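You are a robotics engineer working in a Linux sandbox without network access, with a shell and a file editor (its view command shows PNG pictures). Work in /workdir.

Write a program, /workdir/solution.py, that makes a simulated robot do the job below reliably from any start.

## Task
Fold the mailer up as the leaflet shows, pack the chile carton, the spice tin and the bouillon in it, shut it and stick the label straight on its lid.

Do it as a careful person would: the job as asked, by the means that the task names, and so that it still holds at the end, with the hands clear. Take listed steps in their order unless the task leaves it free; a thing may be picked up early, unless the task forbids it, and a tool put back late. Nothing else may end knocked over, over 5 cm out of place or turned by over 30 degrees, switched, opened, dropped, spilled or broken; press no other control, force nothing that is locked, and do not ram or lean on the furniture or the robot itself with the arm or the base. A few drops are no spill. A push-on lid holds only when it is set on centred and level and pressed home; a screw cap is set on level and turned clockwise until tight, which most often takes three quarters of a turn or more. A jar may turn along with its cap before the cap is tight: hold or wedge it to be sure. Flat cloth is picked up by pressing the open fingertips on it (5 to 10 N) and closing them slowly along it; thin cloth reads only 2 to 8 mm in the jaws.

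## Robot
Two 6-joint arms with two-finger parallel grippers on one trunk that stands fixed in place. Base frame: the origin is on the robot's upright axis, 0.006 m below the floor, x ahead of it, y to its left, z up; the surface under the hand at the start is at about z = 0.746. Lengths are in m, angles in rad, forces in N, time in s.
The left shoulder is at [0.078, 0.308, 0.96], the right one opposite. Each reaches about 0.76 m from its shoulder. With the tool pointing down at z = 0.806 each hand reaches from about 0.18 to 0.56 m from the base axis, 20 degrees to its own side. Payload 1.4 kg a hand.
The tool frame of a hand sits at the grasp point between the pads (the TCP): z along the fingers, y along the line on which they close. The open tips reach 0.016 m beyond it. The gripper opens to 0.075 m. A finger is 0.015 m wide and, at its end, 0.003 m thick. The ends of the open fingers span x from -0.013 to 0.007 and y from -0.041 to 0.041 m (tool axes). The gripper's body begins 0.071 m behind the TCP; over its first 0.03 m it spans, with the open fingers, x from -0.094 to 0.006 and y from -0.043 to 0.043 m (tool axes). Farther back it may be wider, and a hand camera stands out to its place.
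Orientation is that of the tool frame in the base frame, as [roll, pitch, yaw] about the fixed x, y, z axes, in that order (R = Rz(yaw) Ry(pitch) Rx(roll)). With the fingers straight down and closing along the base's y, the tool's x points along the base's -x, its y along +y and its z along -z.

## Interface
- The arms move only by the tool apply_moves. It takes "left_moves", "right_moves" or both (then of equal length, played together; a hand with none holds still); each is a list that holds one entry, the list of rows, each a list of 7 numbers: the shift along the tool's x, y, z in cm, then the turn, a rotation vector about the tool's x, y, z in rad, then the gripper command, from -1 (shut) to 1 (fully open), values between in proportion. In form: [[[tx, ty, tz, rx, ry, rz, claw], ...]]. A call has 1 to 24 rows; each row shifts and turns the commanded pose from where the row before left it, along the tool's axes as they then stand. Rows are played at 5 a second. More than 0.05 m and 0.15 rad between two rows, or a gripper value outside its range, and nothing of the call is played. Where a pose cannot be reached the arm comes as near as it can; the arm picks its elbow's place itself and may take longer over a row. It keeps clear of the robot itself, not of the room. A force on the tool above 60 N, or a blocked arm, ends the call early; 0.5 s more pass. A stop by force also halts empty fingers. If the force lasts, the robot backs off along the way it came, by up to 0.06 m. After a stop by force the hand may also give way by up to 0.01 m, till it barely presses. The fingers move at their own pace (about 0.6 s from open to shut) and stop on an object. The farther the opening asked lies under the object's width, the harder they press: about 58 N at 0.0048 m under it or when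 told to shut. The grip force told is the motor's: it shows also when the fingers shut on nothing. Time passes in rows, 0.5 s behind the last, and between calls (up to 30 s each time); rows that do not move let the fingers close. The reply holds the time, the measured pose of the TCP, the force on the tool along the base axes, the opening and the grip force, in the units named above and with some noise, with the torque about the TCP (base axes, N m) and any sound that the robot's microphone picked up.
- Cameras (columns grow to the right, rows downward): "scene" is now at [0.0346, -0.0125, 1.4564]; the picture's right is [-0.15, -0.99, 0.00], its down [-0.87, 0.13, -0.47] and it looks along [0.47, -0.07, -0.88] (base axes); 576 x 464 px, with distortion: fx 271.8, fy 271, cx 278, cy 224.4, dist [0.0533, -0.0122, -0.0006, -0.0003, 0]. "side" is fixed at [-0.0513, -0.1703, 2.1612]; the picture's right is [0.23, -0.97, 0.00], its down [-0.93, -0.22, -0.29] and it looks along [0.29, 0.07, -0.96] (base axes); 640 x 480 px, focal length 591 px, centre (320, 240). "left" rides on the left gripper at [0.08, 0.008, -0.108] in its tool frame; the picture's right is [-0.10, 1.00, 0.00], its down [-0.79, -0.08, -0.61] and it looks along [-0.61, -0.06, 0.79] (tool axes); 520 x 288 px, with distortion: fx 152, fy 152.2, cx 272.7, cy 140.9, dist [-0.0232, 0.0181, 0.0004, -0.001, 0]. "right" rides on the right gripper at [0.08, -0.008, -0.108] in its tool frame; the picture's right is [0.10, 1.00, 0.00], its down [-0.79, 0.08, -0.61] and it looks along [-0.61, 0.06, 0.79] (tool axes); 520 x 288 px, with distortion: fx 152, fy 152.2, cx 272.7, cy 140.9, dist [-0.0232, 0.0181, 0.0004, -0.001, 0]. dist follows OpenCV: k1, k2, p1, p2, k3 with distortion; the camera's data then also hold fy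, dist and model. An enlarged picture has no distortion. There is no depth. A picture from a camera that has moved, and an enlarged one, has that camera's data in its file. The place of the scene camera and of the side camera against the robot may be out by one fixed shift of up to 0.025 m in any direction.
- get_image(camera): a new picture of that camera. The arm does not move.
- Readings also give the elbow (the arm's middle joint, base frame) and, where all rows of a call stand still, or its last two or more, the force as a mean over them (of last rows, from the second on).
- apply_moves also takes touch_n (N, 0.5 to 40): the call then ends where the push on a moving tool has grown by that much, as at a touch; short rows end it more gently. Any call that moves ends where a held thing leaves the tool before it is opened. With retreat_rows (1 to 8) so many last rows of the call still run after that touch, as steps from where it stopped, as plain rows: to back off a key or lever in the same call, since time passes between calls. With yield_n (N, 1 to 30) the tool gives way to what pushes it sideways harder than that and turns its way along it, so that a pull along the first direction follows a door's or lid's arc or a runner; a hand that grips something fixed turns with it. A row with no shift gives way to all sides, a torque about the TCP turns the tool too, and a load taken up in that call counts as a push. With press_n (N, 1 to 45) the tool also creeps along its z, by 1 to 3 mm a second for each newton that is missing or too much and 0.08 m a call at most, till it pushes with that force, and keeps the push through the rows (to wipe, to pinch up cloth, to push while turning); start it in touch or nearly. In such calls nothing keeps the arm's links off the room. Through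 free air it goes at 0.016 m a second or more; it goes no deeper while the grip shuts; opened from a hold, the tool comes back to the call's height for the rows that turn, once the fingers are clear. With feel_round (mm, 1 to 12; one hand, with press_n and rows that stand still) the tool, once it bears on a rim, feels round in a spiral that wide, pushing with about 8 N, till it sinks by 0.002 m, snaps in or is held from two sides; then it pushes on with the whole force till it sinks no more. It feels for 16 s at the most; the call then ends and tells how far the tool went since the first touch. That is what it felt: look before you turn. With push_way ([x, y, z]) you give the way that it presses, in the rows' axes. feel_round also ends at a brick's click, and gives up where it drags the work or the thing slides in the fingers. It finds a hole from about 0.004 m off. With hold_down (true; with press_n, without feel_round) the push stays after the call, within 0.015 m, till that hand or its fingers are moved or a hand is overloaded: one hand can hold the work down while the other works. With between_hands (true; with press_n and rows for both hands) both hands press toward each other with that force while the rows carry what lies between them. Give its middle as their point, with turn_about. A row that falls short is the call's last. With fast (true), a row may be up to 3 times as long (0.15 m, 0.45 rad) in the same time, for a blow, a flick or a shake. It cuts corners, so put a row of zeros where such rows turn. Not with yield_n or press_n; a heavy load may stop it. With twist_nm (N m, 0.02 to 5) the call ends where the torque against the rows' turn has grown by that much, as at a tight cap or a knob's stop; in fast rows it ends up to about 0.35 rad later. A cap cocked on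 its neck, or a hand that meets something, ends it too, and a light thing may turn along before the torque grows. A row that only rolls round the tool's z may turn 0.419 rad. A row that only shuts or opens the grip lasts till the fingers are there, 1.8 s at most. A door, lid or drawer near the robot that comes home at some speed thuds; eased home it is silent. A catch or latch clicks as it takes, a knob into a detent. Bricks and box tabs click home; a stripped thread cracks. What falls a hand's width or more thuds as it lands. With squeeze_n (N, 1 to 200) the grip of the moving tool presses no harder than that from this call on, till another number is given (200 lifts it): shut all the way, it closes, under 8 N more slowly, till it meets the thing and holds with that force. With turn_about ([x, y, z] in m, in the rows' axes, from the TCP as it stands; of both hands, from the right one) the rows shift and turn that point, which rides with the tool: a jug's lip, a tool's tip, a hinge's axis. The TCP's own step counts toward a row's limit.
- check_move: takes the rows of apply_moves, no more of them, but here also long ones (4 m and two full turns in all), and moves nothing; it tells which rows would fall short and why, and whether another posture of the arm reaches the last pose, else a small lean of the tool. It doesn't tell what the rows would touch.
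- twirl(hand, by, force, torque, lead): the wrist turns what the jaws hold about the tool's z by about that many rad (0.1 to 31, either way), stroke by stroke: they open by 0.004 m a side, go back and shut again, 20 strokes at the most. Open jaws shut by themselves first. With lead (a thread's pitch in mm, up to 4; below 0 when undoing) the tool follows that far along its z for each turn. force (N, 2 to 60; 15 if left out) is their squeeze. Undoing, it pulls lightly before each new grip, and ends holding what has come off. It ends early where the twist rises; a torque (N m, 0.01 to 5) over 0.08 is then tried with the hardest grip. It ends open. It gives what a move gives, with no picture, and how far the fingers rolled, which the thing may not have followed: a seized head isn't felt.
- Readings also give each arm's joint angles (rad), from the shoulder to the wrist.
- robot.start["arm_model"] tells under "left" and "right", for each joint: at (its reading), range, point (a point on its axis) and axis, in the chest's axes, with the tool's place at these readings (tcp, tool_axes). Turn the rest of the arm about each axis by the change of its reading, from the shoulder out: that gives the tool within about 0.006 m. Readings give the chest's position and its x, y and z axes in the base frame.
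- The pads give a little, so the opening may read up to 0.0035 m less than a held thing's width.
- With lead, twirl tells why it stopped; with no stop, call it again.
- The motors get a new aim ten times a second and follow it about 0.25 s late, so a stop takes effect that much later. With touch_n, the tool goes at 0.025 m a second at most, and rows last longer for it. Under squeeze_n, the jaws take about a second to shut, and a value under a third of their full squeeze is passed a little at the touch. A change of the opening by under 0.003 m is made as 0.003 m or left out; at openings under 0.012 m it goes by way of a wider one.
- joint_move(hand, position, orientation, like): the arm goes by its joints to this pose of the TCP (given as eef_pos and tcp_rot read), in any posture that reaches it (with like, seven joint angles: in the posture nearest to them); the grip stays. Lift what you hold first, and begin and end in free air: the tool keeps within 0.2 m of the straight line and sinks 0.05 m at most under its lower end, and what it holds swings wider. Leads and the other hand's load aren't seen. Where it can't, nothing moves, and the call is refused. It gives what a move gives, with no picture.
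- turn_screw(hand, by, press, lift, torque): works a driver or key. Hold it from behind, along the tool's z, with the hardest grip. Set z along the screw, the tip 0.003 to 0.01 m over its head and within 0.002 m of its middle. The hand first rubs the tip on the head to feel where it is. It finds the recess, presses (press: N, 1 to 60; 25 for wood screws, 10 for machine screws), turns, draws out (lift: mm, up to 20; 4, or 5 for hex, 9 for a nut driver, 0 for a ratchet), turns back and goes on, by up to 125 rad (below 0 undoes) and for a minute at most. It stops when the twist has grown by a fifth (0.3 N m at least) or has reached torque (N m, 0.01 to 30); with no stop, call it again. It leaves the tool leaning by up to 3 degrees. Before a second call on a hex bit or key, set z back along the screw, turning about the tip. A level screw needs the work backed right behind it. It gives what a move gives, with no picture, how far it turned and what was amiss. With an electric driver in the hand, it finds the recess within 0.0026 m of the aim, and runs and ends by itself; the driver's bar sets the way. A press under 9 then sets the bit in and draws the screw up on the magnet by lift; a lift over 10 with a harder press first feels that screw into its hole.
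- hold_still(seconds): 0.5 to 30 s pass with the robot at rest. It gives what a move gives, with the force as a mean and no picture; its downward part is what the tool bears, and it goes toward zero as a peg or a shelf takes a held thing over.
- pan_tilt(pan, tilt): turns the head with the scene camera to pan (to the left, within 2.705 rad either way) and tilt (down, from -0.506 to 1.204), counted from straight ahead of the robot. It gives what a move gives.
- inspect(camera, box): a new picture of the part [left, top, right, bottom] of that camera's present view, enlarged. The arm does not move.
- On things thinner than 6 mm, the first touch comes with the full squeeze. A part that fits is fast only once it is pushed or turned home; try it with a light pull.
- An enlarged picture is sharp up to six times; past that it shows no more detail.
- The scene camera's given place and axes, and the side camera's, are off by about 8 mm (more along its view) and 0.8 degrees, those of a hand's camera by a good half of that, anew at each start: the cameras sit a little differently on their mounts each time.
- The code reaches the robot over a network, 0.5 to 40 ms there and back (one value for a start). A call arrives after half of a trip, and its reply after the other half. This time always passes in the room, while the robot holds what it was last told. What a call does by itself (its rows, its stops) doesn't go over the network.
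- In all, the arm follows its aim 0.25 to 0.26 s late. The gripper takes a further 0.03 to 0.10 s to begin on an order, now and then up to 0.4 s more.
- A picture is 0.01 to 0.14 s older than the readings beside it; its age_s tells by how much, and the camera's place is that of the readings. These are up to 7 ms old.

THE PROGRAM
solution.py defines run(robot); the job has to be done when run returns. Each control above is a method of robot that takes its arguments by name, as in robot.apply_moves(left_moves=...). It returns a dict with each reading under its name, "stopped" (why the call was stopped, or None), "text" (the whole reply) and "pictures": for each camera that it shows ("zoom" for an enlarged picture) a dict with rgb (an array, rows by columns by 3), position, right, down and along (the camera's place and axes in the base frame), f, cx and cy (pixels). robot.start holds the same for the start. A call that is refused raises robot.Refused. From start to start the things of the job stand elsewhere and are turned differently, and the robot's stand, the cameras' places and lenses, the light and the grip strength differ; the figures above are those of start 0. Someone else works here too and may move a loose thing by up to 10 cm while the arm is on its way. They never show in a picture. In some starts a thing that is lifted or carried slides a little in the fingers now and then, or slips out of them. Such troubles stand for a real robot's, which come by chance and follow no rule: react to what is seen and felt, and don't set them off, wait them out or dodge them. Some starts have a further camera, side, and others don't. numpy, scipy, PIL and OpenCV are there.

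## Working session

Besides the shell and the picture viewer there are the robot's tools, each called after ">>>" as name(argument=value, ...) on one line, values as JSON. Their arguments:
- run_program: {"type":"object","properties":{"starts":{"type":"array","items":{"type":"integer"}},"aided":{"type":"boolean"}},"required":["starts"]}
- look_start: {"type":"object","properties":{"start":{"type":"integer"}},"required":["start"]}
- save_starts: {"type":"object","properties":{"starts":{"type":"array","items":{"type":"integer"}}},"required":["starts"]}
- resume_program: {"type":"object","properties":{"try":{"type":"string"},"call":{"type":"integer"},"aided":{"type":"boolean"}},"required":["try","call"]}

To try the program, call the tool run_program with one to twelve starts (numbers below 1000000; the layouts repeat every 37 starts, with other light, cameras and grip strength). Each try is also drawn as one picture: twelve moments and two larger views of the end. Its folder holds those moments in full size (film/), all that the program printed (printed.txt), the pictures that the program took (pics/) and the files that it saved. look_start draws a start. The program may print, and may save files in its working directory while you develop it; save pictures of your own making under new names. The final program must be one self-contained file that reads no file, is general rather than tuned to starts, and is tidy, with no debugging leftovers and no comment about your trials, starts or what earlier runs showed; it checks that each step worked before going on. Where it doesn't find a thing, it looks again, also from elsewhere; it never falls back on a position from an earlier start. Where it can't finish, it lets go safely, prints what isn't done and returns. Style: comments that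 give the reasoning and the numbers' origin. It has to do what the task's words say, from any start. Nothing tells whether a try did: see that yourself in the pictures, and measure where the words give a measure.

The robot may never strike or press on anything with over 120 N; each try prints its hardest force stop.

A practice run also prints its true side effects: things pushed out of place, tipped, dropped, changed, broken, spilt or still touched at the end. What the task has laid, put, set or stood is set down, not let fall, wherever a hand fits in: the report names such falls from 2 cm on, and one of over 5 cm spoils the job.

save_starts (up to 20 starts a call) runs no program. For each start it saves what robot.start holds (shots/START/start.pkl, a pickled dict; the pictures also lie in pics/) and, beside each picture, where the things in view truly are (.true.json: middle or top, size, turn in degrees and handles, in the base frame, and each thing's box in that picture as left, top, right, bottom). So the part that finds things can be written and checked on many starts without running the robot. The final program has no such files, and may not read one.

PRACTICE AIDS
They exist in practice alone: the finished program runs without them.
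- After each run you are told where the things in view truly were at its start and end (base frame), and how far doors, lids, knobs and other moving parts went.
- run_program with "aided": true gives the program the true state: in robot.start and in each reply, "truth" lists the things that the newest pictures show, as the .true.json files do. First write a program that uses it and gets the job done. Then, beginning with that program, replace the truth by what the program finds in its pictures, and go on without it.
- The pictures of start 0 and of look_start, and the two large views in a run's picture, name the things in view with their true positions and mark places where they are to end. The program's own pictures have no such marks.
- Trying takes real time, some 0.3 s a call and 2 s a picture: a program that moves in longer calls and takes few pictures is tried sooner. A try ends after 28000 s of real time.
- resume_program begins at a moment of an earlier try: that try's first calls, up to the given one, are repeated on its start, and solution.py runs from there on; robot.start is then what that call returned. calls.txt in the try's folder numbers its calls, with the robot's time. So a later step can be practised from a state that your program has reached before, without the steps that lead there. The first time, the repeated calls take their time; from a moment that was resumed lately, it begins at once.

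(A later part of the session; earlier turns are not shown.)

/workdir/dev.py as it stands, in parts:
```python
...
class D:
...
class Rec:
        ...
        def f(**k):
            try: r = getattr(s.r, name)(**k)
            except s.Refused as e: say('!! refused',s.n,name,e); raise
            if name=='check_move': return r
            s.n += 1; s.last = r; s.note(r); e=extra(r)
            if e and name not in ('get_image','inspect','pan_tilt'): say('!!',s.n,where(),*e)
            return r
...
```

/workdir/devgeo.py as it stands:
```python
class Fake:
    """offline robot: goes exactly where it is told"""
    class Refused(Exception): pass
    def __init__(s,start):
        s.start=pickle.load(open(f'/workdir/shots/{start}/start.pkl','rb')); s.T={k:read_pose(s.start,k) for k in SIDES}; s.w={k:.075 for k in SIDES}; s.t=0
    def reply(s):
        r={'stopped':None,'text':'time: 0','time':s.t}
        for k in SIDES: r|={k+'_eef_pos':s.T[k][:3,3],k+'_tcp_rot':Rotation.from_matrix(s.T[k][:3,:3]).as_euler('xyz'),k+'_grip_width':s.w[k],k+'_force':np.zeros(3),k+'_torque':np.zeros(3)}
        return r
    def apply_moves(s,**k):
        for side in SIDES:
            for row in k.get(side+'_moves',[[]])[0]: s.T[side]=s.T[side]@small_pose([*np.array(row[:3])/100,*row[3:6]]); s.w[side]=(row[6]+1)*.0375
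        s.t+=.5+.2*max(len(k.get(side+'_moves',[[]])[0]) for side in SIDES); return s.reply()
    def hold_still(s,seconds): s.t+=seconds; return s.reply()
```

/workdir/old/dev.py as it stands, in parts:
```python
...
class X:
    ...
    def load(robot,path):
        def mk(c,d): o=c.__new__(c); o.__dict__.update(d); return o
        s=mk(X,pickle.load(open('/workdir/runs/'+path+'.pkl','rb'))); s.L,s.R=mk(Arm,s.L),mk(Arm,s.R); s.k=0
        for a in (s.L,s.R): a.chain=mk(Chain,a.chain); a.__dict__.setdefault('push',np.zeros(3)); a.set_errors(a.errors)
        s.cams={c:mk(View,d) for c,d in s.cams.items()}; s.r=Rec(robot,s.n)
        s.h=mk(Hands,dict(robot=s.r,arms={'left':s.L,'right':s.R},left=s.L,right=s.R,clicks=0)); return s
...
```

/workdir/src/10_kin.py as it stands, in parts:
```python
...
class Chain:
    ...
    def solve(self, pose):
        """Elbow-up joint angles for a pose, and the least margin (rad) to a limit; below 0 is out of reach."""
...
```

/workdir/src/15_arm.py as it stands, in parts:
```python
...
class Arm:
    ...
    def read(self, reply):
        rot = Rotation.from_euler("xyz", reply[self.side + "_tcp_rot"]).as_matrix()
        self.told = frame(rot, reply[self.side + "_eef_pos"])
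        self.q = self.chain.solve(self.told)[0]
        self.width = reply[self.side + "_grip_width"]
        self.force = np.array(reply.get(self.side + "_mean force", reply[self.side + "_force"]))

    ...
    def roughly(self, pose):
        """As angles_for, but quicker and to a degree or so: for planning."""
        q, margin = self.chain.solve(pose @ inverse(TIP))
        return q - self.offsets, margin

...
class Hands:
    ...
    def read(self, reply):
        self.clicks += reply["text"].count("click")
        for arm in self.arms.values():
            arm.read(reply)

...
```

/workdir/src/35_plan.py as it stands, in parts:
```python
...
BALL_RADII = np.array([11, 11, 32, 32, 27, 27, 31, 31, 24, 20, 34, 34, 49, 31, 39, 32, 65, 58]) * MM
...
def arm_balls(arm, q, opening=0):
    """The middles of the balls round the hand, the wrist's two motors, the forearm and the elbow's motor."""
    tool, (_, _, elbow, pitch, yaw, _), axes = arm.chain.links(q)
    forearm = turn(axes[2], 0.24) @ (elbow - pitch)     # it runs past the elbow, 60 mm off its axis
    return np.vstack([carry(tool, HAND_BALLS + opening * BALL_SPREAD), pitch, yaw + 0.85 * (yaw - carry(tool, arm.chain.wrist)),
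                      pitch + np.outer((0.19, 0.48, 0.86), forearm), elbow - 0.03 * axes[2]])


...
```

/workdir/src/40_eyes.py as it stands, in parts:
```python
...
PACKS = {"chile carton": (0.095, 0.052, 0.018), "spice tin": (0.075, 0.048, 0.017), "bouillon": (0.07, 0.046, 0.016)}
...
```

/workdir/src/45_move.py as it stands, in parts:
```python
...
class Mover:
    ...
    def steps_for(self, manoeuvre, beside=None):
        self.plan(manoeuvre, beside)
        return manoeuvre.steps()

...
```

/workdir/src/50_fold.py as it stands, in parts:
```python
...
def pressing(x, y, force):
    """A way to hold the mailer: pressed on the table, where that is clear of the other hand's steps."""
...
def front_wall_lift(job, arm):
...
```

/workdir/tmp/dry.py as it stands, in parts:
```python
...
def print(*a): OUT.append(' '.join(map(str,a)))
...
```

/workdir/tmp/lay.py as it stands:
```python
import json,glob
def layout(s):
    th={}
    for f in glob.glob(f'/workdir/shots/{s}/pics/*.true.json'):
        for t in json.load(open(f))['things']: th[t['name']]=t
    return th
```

```bash
cd /workdir && cat tmp/off.py | head -20; cat > tmp/b4.py <<'E'
exec(open('/workdir/tmp/hdr.py').read())
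import re
def ck(path):
    u=pickle.Unpickler(open('/workdir/runs/'+path+'.pkl','rb')); r=Rec(Fake(31)); u.persistent_load=lambda k:r if k=='robot' else globals()[k]
    D.job=u.load()[0]; return D.job
N='f1 f2 m1 m2 b1 b2 b3 b4 cam stalk mot1 mot2 pitch yaw fa1 fa2 fa3 elbow'.split()
for run,lk in (('080_start19',132),('080_start26',164)):
    j=ck(run+'/getting_ready'); f=max(f for f in glob.glob(f'runs/{run}/look*.pkl') if int(f[-7:-4])<=lk); j.mailer.pose=pickle.load(open(f,'rb'))[1]['pose']
    [j.room.things.pop(k) for k in PACKS]
    fold=front_wall_lift(j,j.left); st=j.steps_for(fold); 
    try: pressing((-20,-30,0),(10,-10,28),28)(j,j.right,st)
    except Trouble as e: print(e)
    st=j.steps_for(fold); print(fold.settings, j.right.push)
    R=arm_balls(j.right,j.right.chain.solve(j.right.command)[0]); R0=arm_balls(j.right,j.right.aim)
    for s in st[:3]:
      for r in (R,R0):
        L=arm_balls(j.left,j.left.roughly(s.pose)[0],.038); G=np.linalg.norm(L[:,None]-r,axis=-1)-BALL_RADII-BALL_RADII[:,None]; G[:10,:10]=1
        print(*[f'{N[k//18]}-{N[k%18]}:{G.flat[k]*1000:.0f}' for k in np.argsort(G.flat)[:4]],end=' | ')
      print()
E
python3 tmp/b4.py
```

```text
import glob,os,json
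os.chdir('/workdir'); os.environ['OMP_NUM_THREADS']=os.environ['OPENBLAS_NUM_THREADS']='1'
exec(compile(''.join(open(f).read() for f in sorted(glob.glob('src/[0-9]*.py'))+['dev.py']),'<src>','exec'))
D.dry=True; D.keep=False
def ck(path):
    u=pickle.Unpickler(open('runs/'+path+'.pkl','rb')); u.persistent_load=lambda k:type('R',(),{'n':0})() if k=='robot' else globals()[k]
    D.job,n,D.M0,D.T0,D.truth=u.load(); return D.job
def pic(f):
    d=json.load(open(f[:-4]+'.json')); d['rgb']=np.array(Image.open(f).convert('RGB')); return d
def lookf(f):
    d,m,creases,unsure,true=pickle.load(open(f,'rb')); vs=[]
    for d in d if isinstance(d,list) else [d]:
        v=View.__new__(View); v.__dict__=d; vs.append(v)
        v.rgb=(cv2.imdecode(d['rgb'],1)/(v.white+1)).astype(np.float32); v.open=cv2.imdecode(d['open'],0)/np.float32(255)
    return vs,Mailer(**m),creases,unsure,true and Mailer(**true)
def over(v,*masks):
    im=np.uint8(np.clip(v.rgb*210*(0.6+0.4*v.open[...,None]),0,255)).copy()
    for m,c in zip(masks,((255,0,0),(255,255,0),(0,0,255))): cv2.drawContours(im,cv2.findContours(np.uint8(m>.5),cv2.RETR_LIST,cv2.CHAIN_APPROX_NONE)[0],-1,c,1)
    return im
{'x': np.float64(33.2), 'ramp': np.float64(22.8), 'lean': np.float64(25.0)} [ -2.8916  -0.1421 -28.    ]
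yaw-fa3:18 yaw-fa2:61 yaw-elbow:65 pitch-fa3:68 | yaw-fa3:62 yaw-cam:66 pitch-fa3:75 yaw-fa2:75 | 
yaw-fa3:52 yaw-elbow:77 yaw-fa2:93 pitch-fa3:93 | yaw-cam:74 yaw-fa3:95 mot1-cam:98 yaw-elbow:106 | 
yaw-fa3:45 yaw-elbow:73 yaw-fa2:91 pitch-fa3:92 | yaw-cam:79 yaw-fa3:87 mot1-cam:98 yaw-elbow:100 | 
{'x': np.float64(29.2), 'ramp': np.float64(22.0), 'lean': np.float64(25.0)} [ -2.8928  -0.1157 -28.    ]
yaw-fa3:20 yaw-fa2:58 yaw-elbow:62 pitch-fa3:65 | yaw-cam:63 yaw-fa3:66 pitch-fa3:75 yaw-fa2:77 | 
yaw-fa3:53 yaw-elbow:76 yaw-fa2:90 pitch-fa3:92 | yaw-cam:70 mot1-cam:92 yaw-fa3:99 yaw-elbow:107 | 
yaw-fa3:46 yaw-elbow:71 yaw-fa2:88 pitch-fa3:90 | yaw-cam:75 yaw-fa3:90 mot1-cam:92 yaw-elbow:101 | 
```

```bash
cd /workdir && wc -l src/*.py && cat src/45_move.py
```

```text
   131 src/10_kin.py
   239 src/15_arm.py
   142 src/20_see.py
   126 src/25_blank.py
    91 src/30_mailer.py
   181 src/35_plan.py
   186 src/40_eyes.py
   189 src/45_move.py
   200 src/47_job.py
    97 src/48_slide.py
   177 src/49_packs.py
   122 src/49_place.py
   417 src/50_fold.py
   162 src/60_lid.py
   115 src/65_label.py
    17 src/70_run.py
  2592 total
# ------------------------------------------------------------ planned moves

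NO_PUSH = np.zeros(3)


def is_firm(push):
    return push is not None and np.linalg.norm(push) > 5


def moved(steps, shift):
    return [Step(shifted(step.pose, shift), step.push, step.opening, step.rows, step.folds) for step in steps]


class Manoeuvre:
    """Steps for one arm that depend on some settings, each (preferred, least, most), which planning may vary."""

    def __init__(self, arm, make, touch={}, **free):
        self.arm, self.make, self.touch, self.free = arm, make, touch, free
        self.settings, self.performed = None, False

    def steps(self):
        return self.make(**self.settings)


class Mover:
    """Plans and plays moves that keep clear of the room and of the other arm."""

    def __init__(self, hands, room):
        self.hands, self.room, self.mailer = hands, room, room.mailer
        self.left, self.right = hands.left, hands.right
        self.steadying = None       # the arm that last held the mailer for the other

    def other(self, arm):
        return self.left if arm is self.right else self.right

    def balls_of(self, arm, steps=None):
        """The balls that cover an arm along some steps, or else as it stands: in its true and in its commanded postures."""
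        states = [(arm.roughly(step.pose)[0], step.push) for step in steps or ()] or [(arm.aim, arm.push)]
        real, commanded = [q for q, _ in states], [q + arm.lead_for(q, push) for q, push in states if is_firm(push)]
        return [np.reshape([arm_balls(arm, q) for q in postures], (-1, len(BALL_RADII), 3)) for postures in (real, commanded)]

    def strains(self, arm, steps, touch={}, beside=None):
        """The worst strains along some steps. `beside` are steps that the other arm takes meanwhile or later."""
        other, opening, worst = self.other(arm), (arm.claw + 1) * 0.0375, {}
        others = self.balls_of(other, beside)
        swept = [flap for step in beside or () if step.folds for flap in raised_flaps(self.mailer, step.folds)]
        for step in steps:
            opening = opening if step.opening is None else step.opening
            q, margin = arm.roughly(step.pose)
            flaps = raised_flaps(self.mailer, step.folds) + (swept if step is steps[-1] else [])
            strains = self.room.strains(arm, step.pose, q, opening, flaps, others, touch)
            if is_firm(step.push):
                # The robot checks its commanded posture, which under a firm push is well off the true one.
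                strains |= self.room.body_strains(arm_balls(arm, q + arm.lead_for(q, step.push)), others, real=False)
            for name, strain in (strains | {"reach": 150 * max(0.12 - margin, 0)}).items():
                worst[name] = max(worst.get(name, 0), strain)
        return worst

    def plan(self, manoeuvre, beside=None):
        """Choose a manoeuvre's settings; gives the strain that is left."""
        def cost(settings):
            return sum(self.strains(manoeuvre.arm, manoeuvre.make(**settings), manoeuvre.touch, beside).values())

        manoeuvre.settings = search(cost, manoeuvre.free, manoeuvre.settings)
        return cost(manoeuvre.settings)

    def easiest(self, manoeuvres):
        strains = {manoeuvre: self.plan(manoeuvre) for manoeuvre in manoeuvres}
        best = min(strains, key=lambda manoeuvre: strains[manoeuvre] + reluctance(manoeuvre.free, manoeuvre.settings))
        return strains[best], best

    def steps_for(self, manoeuvre, beside=None):
        self.plan(manoeuvre, beside)
        return manoeuvre.steps()

    def rest_pose(self, arm):
        return frame(pointing(-EZ, -EX), (0.3, -arm.sign * 0.36, self.room.table + 0.2))

    def way_strains(self, arm, postures, opening):
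        """The strains all along a way through some postures."""
        flaps, others = raised_flaps(self.mailer), self.balls_of(self.other(arm))
        passed = [q for a, b in zip(postures, postures[1:]) for q in np.linspace(a, b, int(np.abs(b - a).max() / 0.06) + 2)]
        poses = [arm.chain.pose(q + arm.offsets) @ TIP for q in passed]
        lowest = min(poses[0][2, 3], poses[-1][2, 3], self.room.table + 0.04) - 5 * MM
        return np.array([max(lowest - pose[2, 3], 0) / MM + sum(self.room.strains(arm, pose, q, opening, flaps, others, load=arm.load).values())
                         for pose, q in zip(poses, passed)])

    def clear_way(self, arm, pose, opening):
        """The postures to pass on the way to a pose. Plain ways are tried first, then ways over random places near
        both ends, and then the best one is varied, till no part of it is tighter than its ends."""
        def allowed(q):
            return np.clip(q, *(arm.chain.limits + (0.12, -0.12)).T)

        def aside(at, back=0.09, shift=(0, 0, 0)):
            return allowed(arm.roughly(shifted(at @ frame(pos=-back * EZ), shift))[0])

        def anywhere(at):
            return aside(at, random.uniform(0, 0.12), random.uniform((-0.08, -0.1, 0), (0.03, 0.1, 0.12)))

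        def ways():
            over = [aside(end, 0, (max(here[2, 3], pose[2, 3]) + 0.025 - end[2, 3]) * EZ) for end in (here, pose)]
            yield from ([], over, [aside(pose)], [aside(here)], [aside(here), aside(pose)], [aside(here), home, aside(pose)])
            yield from ([anywhere(here), *[home][:count % 2], anywhere(pose)] for count in range(20))
            yield from ([allowed(q + random.normal(0, 0.15, 6) * (random.random() < 0.6)) for q in best or [home]] for _ in range(80))

        here, home, random = arm.goal, arm.roughly(self.rest_pose(arm))[0], np.random.default_rng(0)
        least, best = np.inf, None
        for way in (way for way in ways() if all(arm.chain.solve(arm.chain.pose(q))[1] > 0.05 for q in way)):
            strains = self.way_strains(arm, [arm.aim, *way, arm.roughly(pose)[0]], opening)
            if np.all(strains < 2 + np.maximum(np.minimum.accumulate(strains), np.minimum.accumulate(strains[::-1])[::-1])):
                return way
            if strains @ strains + 5 * len(strains) < least:
                least, best = strains @ strains + 5 * len(strains), way
        return best

    def travel(self, arm, pose, opening=None, rest=0):
        """Go through free air to a pose."""
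        way = self.clear_way(arm, pose, max(arm.width, (arm.claw + 1) * 0.0375, opening or 0))
        self.move(arm, [Step(via, opening=opening) for via in (*map(arm.true_pose, way), pose)], pace=0.04, by_joints=True, rest=rest)

    def reach(self, arm, step):
        self.travel(arm, step.pose, step.opening, rest=1)
        if np.linalg.norm(arm.pose[:3, 3] - arm.goal[:3, 3]) > 0.015:
            raise Trouble(f"something is in the {arm.side} hand's way")

    def parked(self, arm):
        return np.allclose(arm.goal, self.rest_pose(arm), atol=0.03)

    def park(self, *arms):
        for arm in arms:
            if not self.parked(arm):
                self.travel(arm, self.rest_pose(arm), rest=2)

    def let_go(self, arm):
        opened = [Step(arm.goal, opening=arm.width + 0.028, rows=4)] * arm.holding
        lifted = Step(shifted(arm.goal, (0.085 if arm.holding else 0.03) * EZ), rows=2)
        self.hands.move({arm: [Step(arm.goal, NO_PUSH, rows=3), *opened, lifted]}, rest=0)
        arm.holding = False

    def withdraw(self, *arms):
        """Let go and park; a hand that holds the mailer down goes last. An arm that is stopped tries again after the other."""
        for arm in 3 * sorted(arms, key=lambda arm: arm is self.steadying):
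            if not self.parked(arm):
                self.let_go(arm)
                with suppress(Trouble):
                    self.park(arm)
        if not all(map(self.parked, arms)):
            raise Trouble("the arms cannot get clear")

    def move_both(self, paths, **options):
        if min(arm.roughly(step.pose)[1] for arm, steps in paths.items() for step in steps) < -0.08:
            raise Trouble("that is out of reach")
        stopped = self.hands.move(paths, **options)
        if stopped:
            self.room.caution += 5 * MM * ("meet" in stopped or "reach" in stopped)
            raise Trouble(stopped)

    def move(self, arm, steps, **options):
        self.move_both({arm: steps}, **options)

    def bear_on(self, steps, leads, ways):
        """Take a step with one or both arms against springs of uncertain force. The arms are soft, so each aims
        ahead by its lead; the leads grow here as long as the hands are found off along some ways."""
        for _ in range(4):
            self.move_both({arm: moved([step], leads.setdefault(arm, np.zeros(3))) for arm, step in steps.items()})
            short = {arm: ways @ (step.pose - arm.pose)[:3, 3] for arm, step in steps.items()}
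            off = [arm for arm in steps if np.abs(short[arm]).max() > 2.8 * MM]
            if not off:
                break
            for arm in off:
                leads[arm] += 0.7 * np.clip(short[arm], -9 * MM, 9 * MM) @ ways      # all of it would make the joints hunt
        for step in steps.values():
            self.mailer.angles |= step.folds or {}

    def perform(self, manoeuvre):
        first, *steps = self.steps_for(manoeuvre)
        self.reach(manoeuvre.arm, first)
        self.move(manoeuvre.arm, steps, rest=0)
        manoeuvre.performed = True
        self.park(manoeuvre.arm)

    def grip(self, arm, force):
        arm.claw, arm.holding = -1.0, True
        self.move(arm, [Step(arm.goal, rows=5)], squeeze_n=force)

    def wait(self, seconds):
        self.hands.robot.hold_still(seconds=seconds)
```

```bash
cd /workdir && cat src/60_lid.py
```

```text
# ------------------------------------------------------------------- the lid

def flap_turn(job, arm, name, farthest, rest, **free):
    """Take a flap of the lid between the fingers and turn it: a push against its unbroken crease would fold the lid instead."""
    mailer = job.mailer

    def make(x, lean, y=291, give=0):
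        def at(angle, off=0, load=0, **more):
            folds = {name: angle, "lid": mailer.angles["lid"] - give * load}
            rot = turn(EZ, -arm.sign * lean * DEG) @ pointing(-EY, arm.sign * EX)
            pose = mailer.pose @ mailer.folded(folds)[name] @ frame(rot, np.array([arm.sign * x, y, 0]) * MM)
            # The tuck flap would take the lid along, so that is pushed back meanwhile, by `give` degrees.
            return Step(pose @ frame(pos=-off * MM * EZ), mailer.way((give and 2.2 + give / 13) * load * EY), folds=folds, **more)

        now = mailer.angles[name]
        *turning, last = (at(angle, load=1, opening=0) for angle in np.linspace(now + 30, farthest + 6 * fold.tries, 4))
        return [at(now, 55, opening=0.06), at(now), *turning, *last.held(5), at(rest), at(rest, opening=0.04, rows=4), at(rest, 55)]

    def play(job, arm, steps):
        job.move(arm, steps[:1])
        job.grip(arm, 30)
        job.move(arm, steps[1:])
        arm.holding = False

    fold = Fold(arm, make, {name: 70}, {name: rest}, rest - 12, play, lean=(70, 30, 90), **free)
    return fold


def wing_push(job, arm):
    """Push a wing farther round by its middle. It is to rest square: under 85 degrees it would catch on the side wall,
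    and over 100 it would come down on the packs."""
    mailer, name = job.mailer, arm.side + " lid wing"

    def make(**leans):
        def behind(angle, load=0.0, off=0):
            # The lid gives way to the push, and the finger has to follow or it would slide past the crease.
            folds = {name: angle, "lid": mailer.angles["lid"] + load * np.interp(angle, (60, 95, 150), (9, 0, -7))}
            wing = mailer.folded(folds)[name]
            at = carry(wing, np.array([arm.sign * np.interp(angle, (40, 100), (134, 129)), 200, -6]) * MM) / MM
            return Step(mailer.hand(at, swayed(arm, leans, angle / 160), (0, 0, off)), mailer.way(2.2 * load * wing[:3, 2]), 0,
                        3, folds | {name: max(angle, now)})

        now = mailer.angles[name]
        farthest = 158 if now < 60 else 166
        *pushes, last = (behind(angle, min((angle - now) / 35, 1)) for angle in np.linspace(now + 15, farthest, 7))
        return [behind(now - 25, off=45), behind(now - 25), *pushes, *last.held(8), behind(125, 0.4), behind(75), behind(70, off=45)]

    def play(job, arm, steps):
        job.move(arm, steps)
        fold.least = 91 - 4 * fold.tries      # the pictures tell a wing's angle only to some degrees

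    fold = Fold(arm, make, {name: 12}, {name: 90}, 95, play, **swaying(out=(55, 20, 85), back=(0, -25, 45), spin=(0, -90, 130)))
    return fold


def lid_flaps(job):
    # Resting at about 64 degrees, the tuck flap will press on the front wall from within and so hold the lid shut.
    flap = job.easiest(flap_turn(job, arm, "tuck flap", 115, 64, x=(55, 0, 62), give=(10, 1, 20)) for arm in (job.right, job.left))[1]
    for arm, first in ((flap.arm, [flap]), (job.other(flap.arm), [])):
        wing = flap_turn(job, arm, arm.side + " lid wing", 68, 40, x=(126, 122, 130), y=(212, 200, 222))
        fold_in_turn(job, by_front_wall, *first, wing, wing_push(job, arm))


def flap_guide(job, arm):
    """Bring the lid down with its corner between the open fingers: the rear tip bears on the lid and the front one bends the
    tuck flap. The flap's end comes level with the front wall at 64 degrees of the lid, and passes behind it if bent by over 103."""
    mailer = job.mailer

    def make(x, out):
        def on(lid, flap, behind, ahead, off=0, gap=None):
            """The tips are `behind` and `ahead` of the crease, the front one maybe `off` the flap; or the rear one is a `gap` from it."""
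            folds = {"lid": lid, "tuck flap": flap}
            top, face = (mailer.folded(folds)[name] for name in folds)
            rear, front = (carry(panel, np.array([arm.sign * x, 259 + y, -1.5 - z]) * MM) for panel, y, z in ((top, -behind, 0), (face, ahead, off)))
            gap = rear - front if gap is None else gap
            # The pushes that balance both creases (N m): the flap's takes 0.08 and 0.0025 a degree, the lid's 0.01 a degree up to 0.3,
            # and more as the wings begin to rub.
            on_flap = 0 if off else (0.08 + 0.0025 * (flap - rest)) / (ahead * MM)
            moment = min(0.01 * (lid - now), 0.3) + np.interp(lid, (45, 70), (0, 0.15))
            on_lid = max(moment / MM - on_flap * (ahead + polar(129.5, flap)[0]), 0) / (129.5 - behind)
            rot = turn(EX, np.arctan2(gap[2], gap[1])) @ leaning(arm, out, 0, 90)
            return Step(mailer.hand((front + gap / 2) / MM, rot, (6, 0, 0)), mailer.way(on_lid * top[:3, 2] + on_flap * face[:3, 2]),
                        np.linalg.norm(gap), 3, folds)

        now, rest, apart = mailer.angles["lid"], mailer.angles["tuck flap"], 0.056 * EY
        first, shut = on(now, rest, 0, 48, 2, apart), on(92, 90, 20, 0, 20)
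        bending = [on(max(lid, min(now + 22, 54)), *more) for lid, *more in (
            (22, rest + 22, 20, 48), (30, 96, 24, 46), (38, 104, 28, 45), (44, 112, 32, 44), (50, 118, 37, 42), (56, 120, 40, 41),
            (62, 120, 40, 39), (68, 118, 40, 37), (74, 111, 40, 34))]
        return [*moved([first], 0.03 * EZ), first, on(min(now + 13, 54), rest + 5, 0, 48, 0, apart), *bending, on(78, 100, 35, 15, 15),
                *Step(shut.pose, -11 * EZ, shut.opening, 8, shut.folds).held(8), shut, *moved([shut], 0.05 * EZ)]

    return Manoeuvre(arm, make, {"tuck flap": 45, "lid": 45, "front wall": 12}, x=(15, -10, 55), out=(25, 0, 50))


def backstop(job, arm, x, beside):
    """Set the shut fingers behind the box, in line with a push that would slide it away; gives the step at which they are to stay."""
    def make(x, out, back, spin):
        return [Step(job.mailer.hand((x, y, z), leaning(arm, out, back, spin)), opening=0, rows=3) for y, z in ((88, 85), (88, 48), (71, 48))]

    above, *behind = job.steps_for(Manoeuvre(arm, make, {"lid": 25, "back wall": 25}, x=(x, x - 25, x + 25), out=(30, 0, 60),
                                             back=(0, -20, 20), spin=(70, -60, 130)), beside)
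    job.reach(arm, above)
    job.move(arm, behind, rest=0)
    return behind[-1]


def lid_press(job, arm):
    """Press the lid's front edge down."""
    def make(x, out, back, spin):
        above, on, down, off = (job.mailer.hand((arm.sign * x, *at), leaning(arm, out, back, spin)) for at in (
            (-42, 140), (-48, 85), (-50, 65), (-50, 140)))
        return [Step(above, opening=0), Step(on, -4 * EZ, rows=8, folds={"lid": 82}), Step(down, rows=6, folds={"lid": 92}),
                *Step(down, -11 * EZ, rows=3, folds={"lid": 92}).held(8), Step(down, NO_PUSH, rows=3, folds={"lid": 92}), Step(off, rows=5)]

    return Manoeuvre(arm, make, dict.fromkeys(PANELS, 15), x=(0, -10, 60), out=(10, 0, 50), back=(5, -10, 35), spin=(20, -60, 130))


def tuck_in(job):
    guide = job.easiest(flap_guide(job, arm) for arm in (job.right, job.left))[1]
    arm, other = guide.arm, job.other(guide.arm)
    job.reach(arm, guide.steps()[0])
    job.look_if_still()
    steps, aims, leads = guide.steps(), {}, {}
    job.move(arm, steps[:1])
    job.hands.settle(arm)
    try:
        job.move(arm, steps[1:3], rest=0)
        for count, step in enumerate(steps[3:12], 3):
            if other not in aims and job.mailer.angles["lid"] >= 38:       # only then is there room behind the lid
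                aims[other] = backstop(job, other, arm.sign * guide.settings["x"], steps[count - 1:])
            job.bear_on(aims | {arm: step}, leads, np.diag((0.6, 1, 1)) @ job.mailer.pose[:3, :3].T)
            if np.linalg.norm((step.pose - arm.pose)[:3, 3]) > 0.014 and np.linalg.norm(leads[arm]) > 0.03:
                raise Trouble("the lid has caught on a wall")
        job.move(arm, steps[12:])
    except Trouble:     # the lid's corner is still between the fingers, and would be dragged along
        job.withdraw(other)
        job.move(arm, steps[:1], pace=0.012)
        raise
    job.mailer.angles |= {"lid": 91, "tuck flap": 90}
    job.steadying = other


def keep_shut(job):
    insist(job, "shut the lid", lambda: job.mailer.angles["lid"] > 86,
           lambda: job.perform(job.easiest(lid_press(job, arm) for arm in (job.left, job.right))[1]), ["lid"])


def shutting(job):
    def attempt():
        if job.mailer.angles["lid"] < 25:      # farther down, the lid covers the front wall by which the mailer is held
            lid_flaps(job)
        tuck_in(job)

    # Unless the flap holds it from within, the lid springs back to about 60 degrees.
    insist(job, "tuck in the flap", lambda: job.mailer.angles["lid"] > 76, attempt, ["lid", "tuck flap"], tries=4)
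    job.hiding = []
    job.covered |= {"tuck flap", "left lid wing", "right lid wing"}
    job.mailer.angles |= {"left lid wing": 90, "right lid wing": 90}
    keep_shut(job)
```

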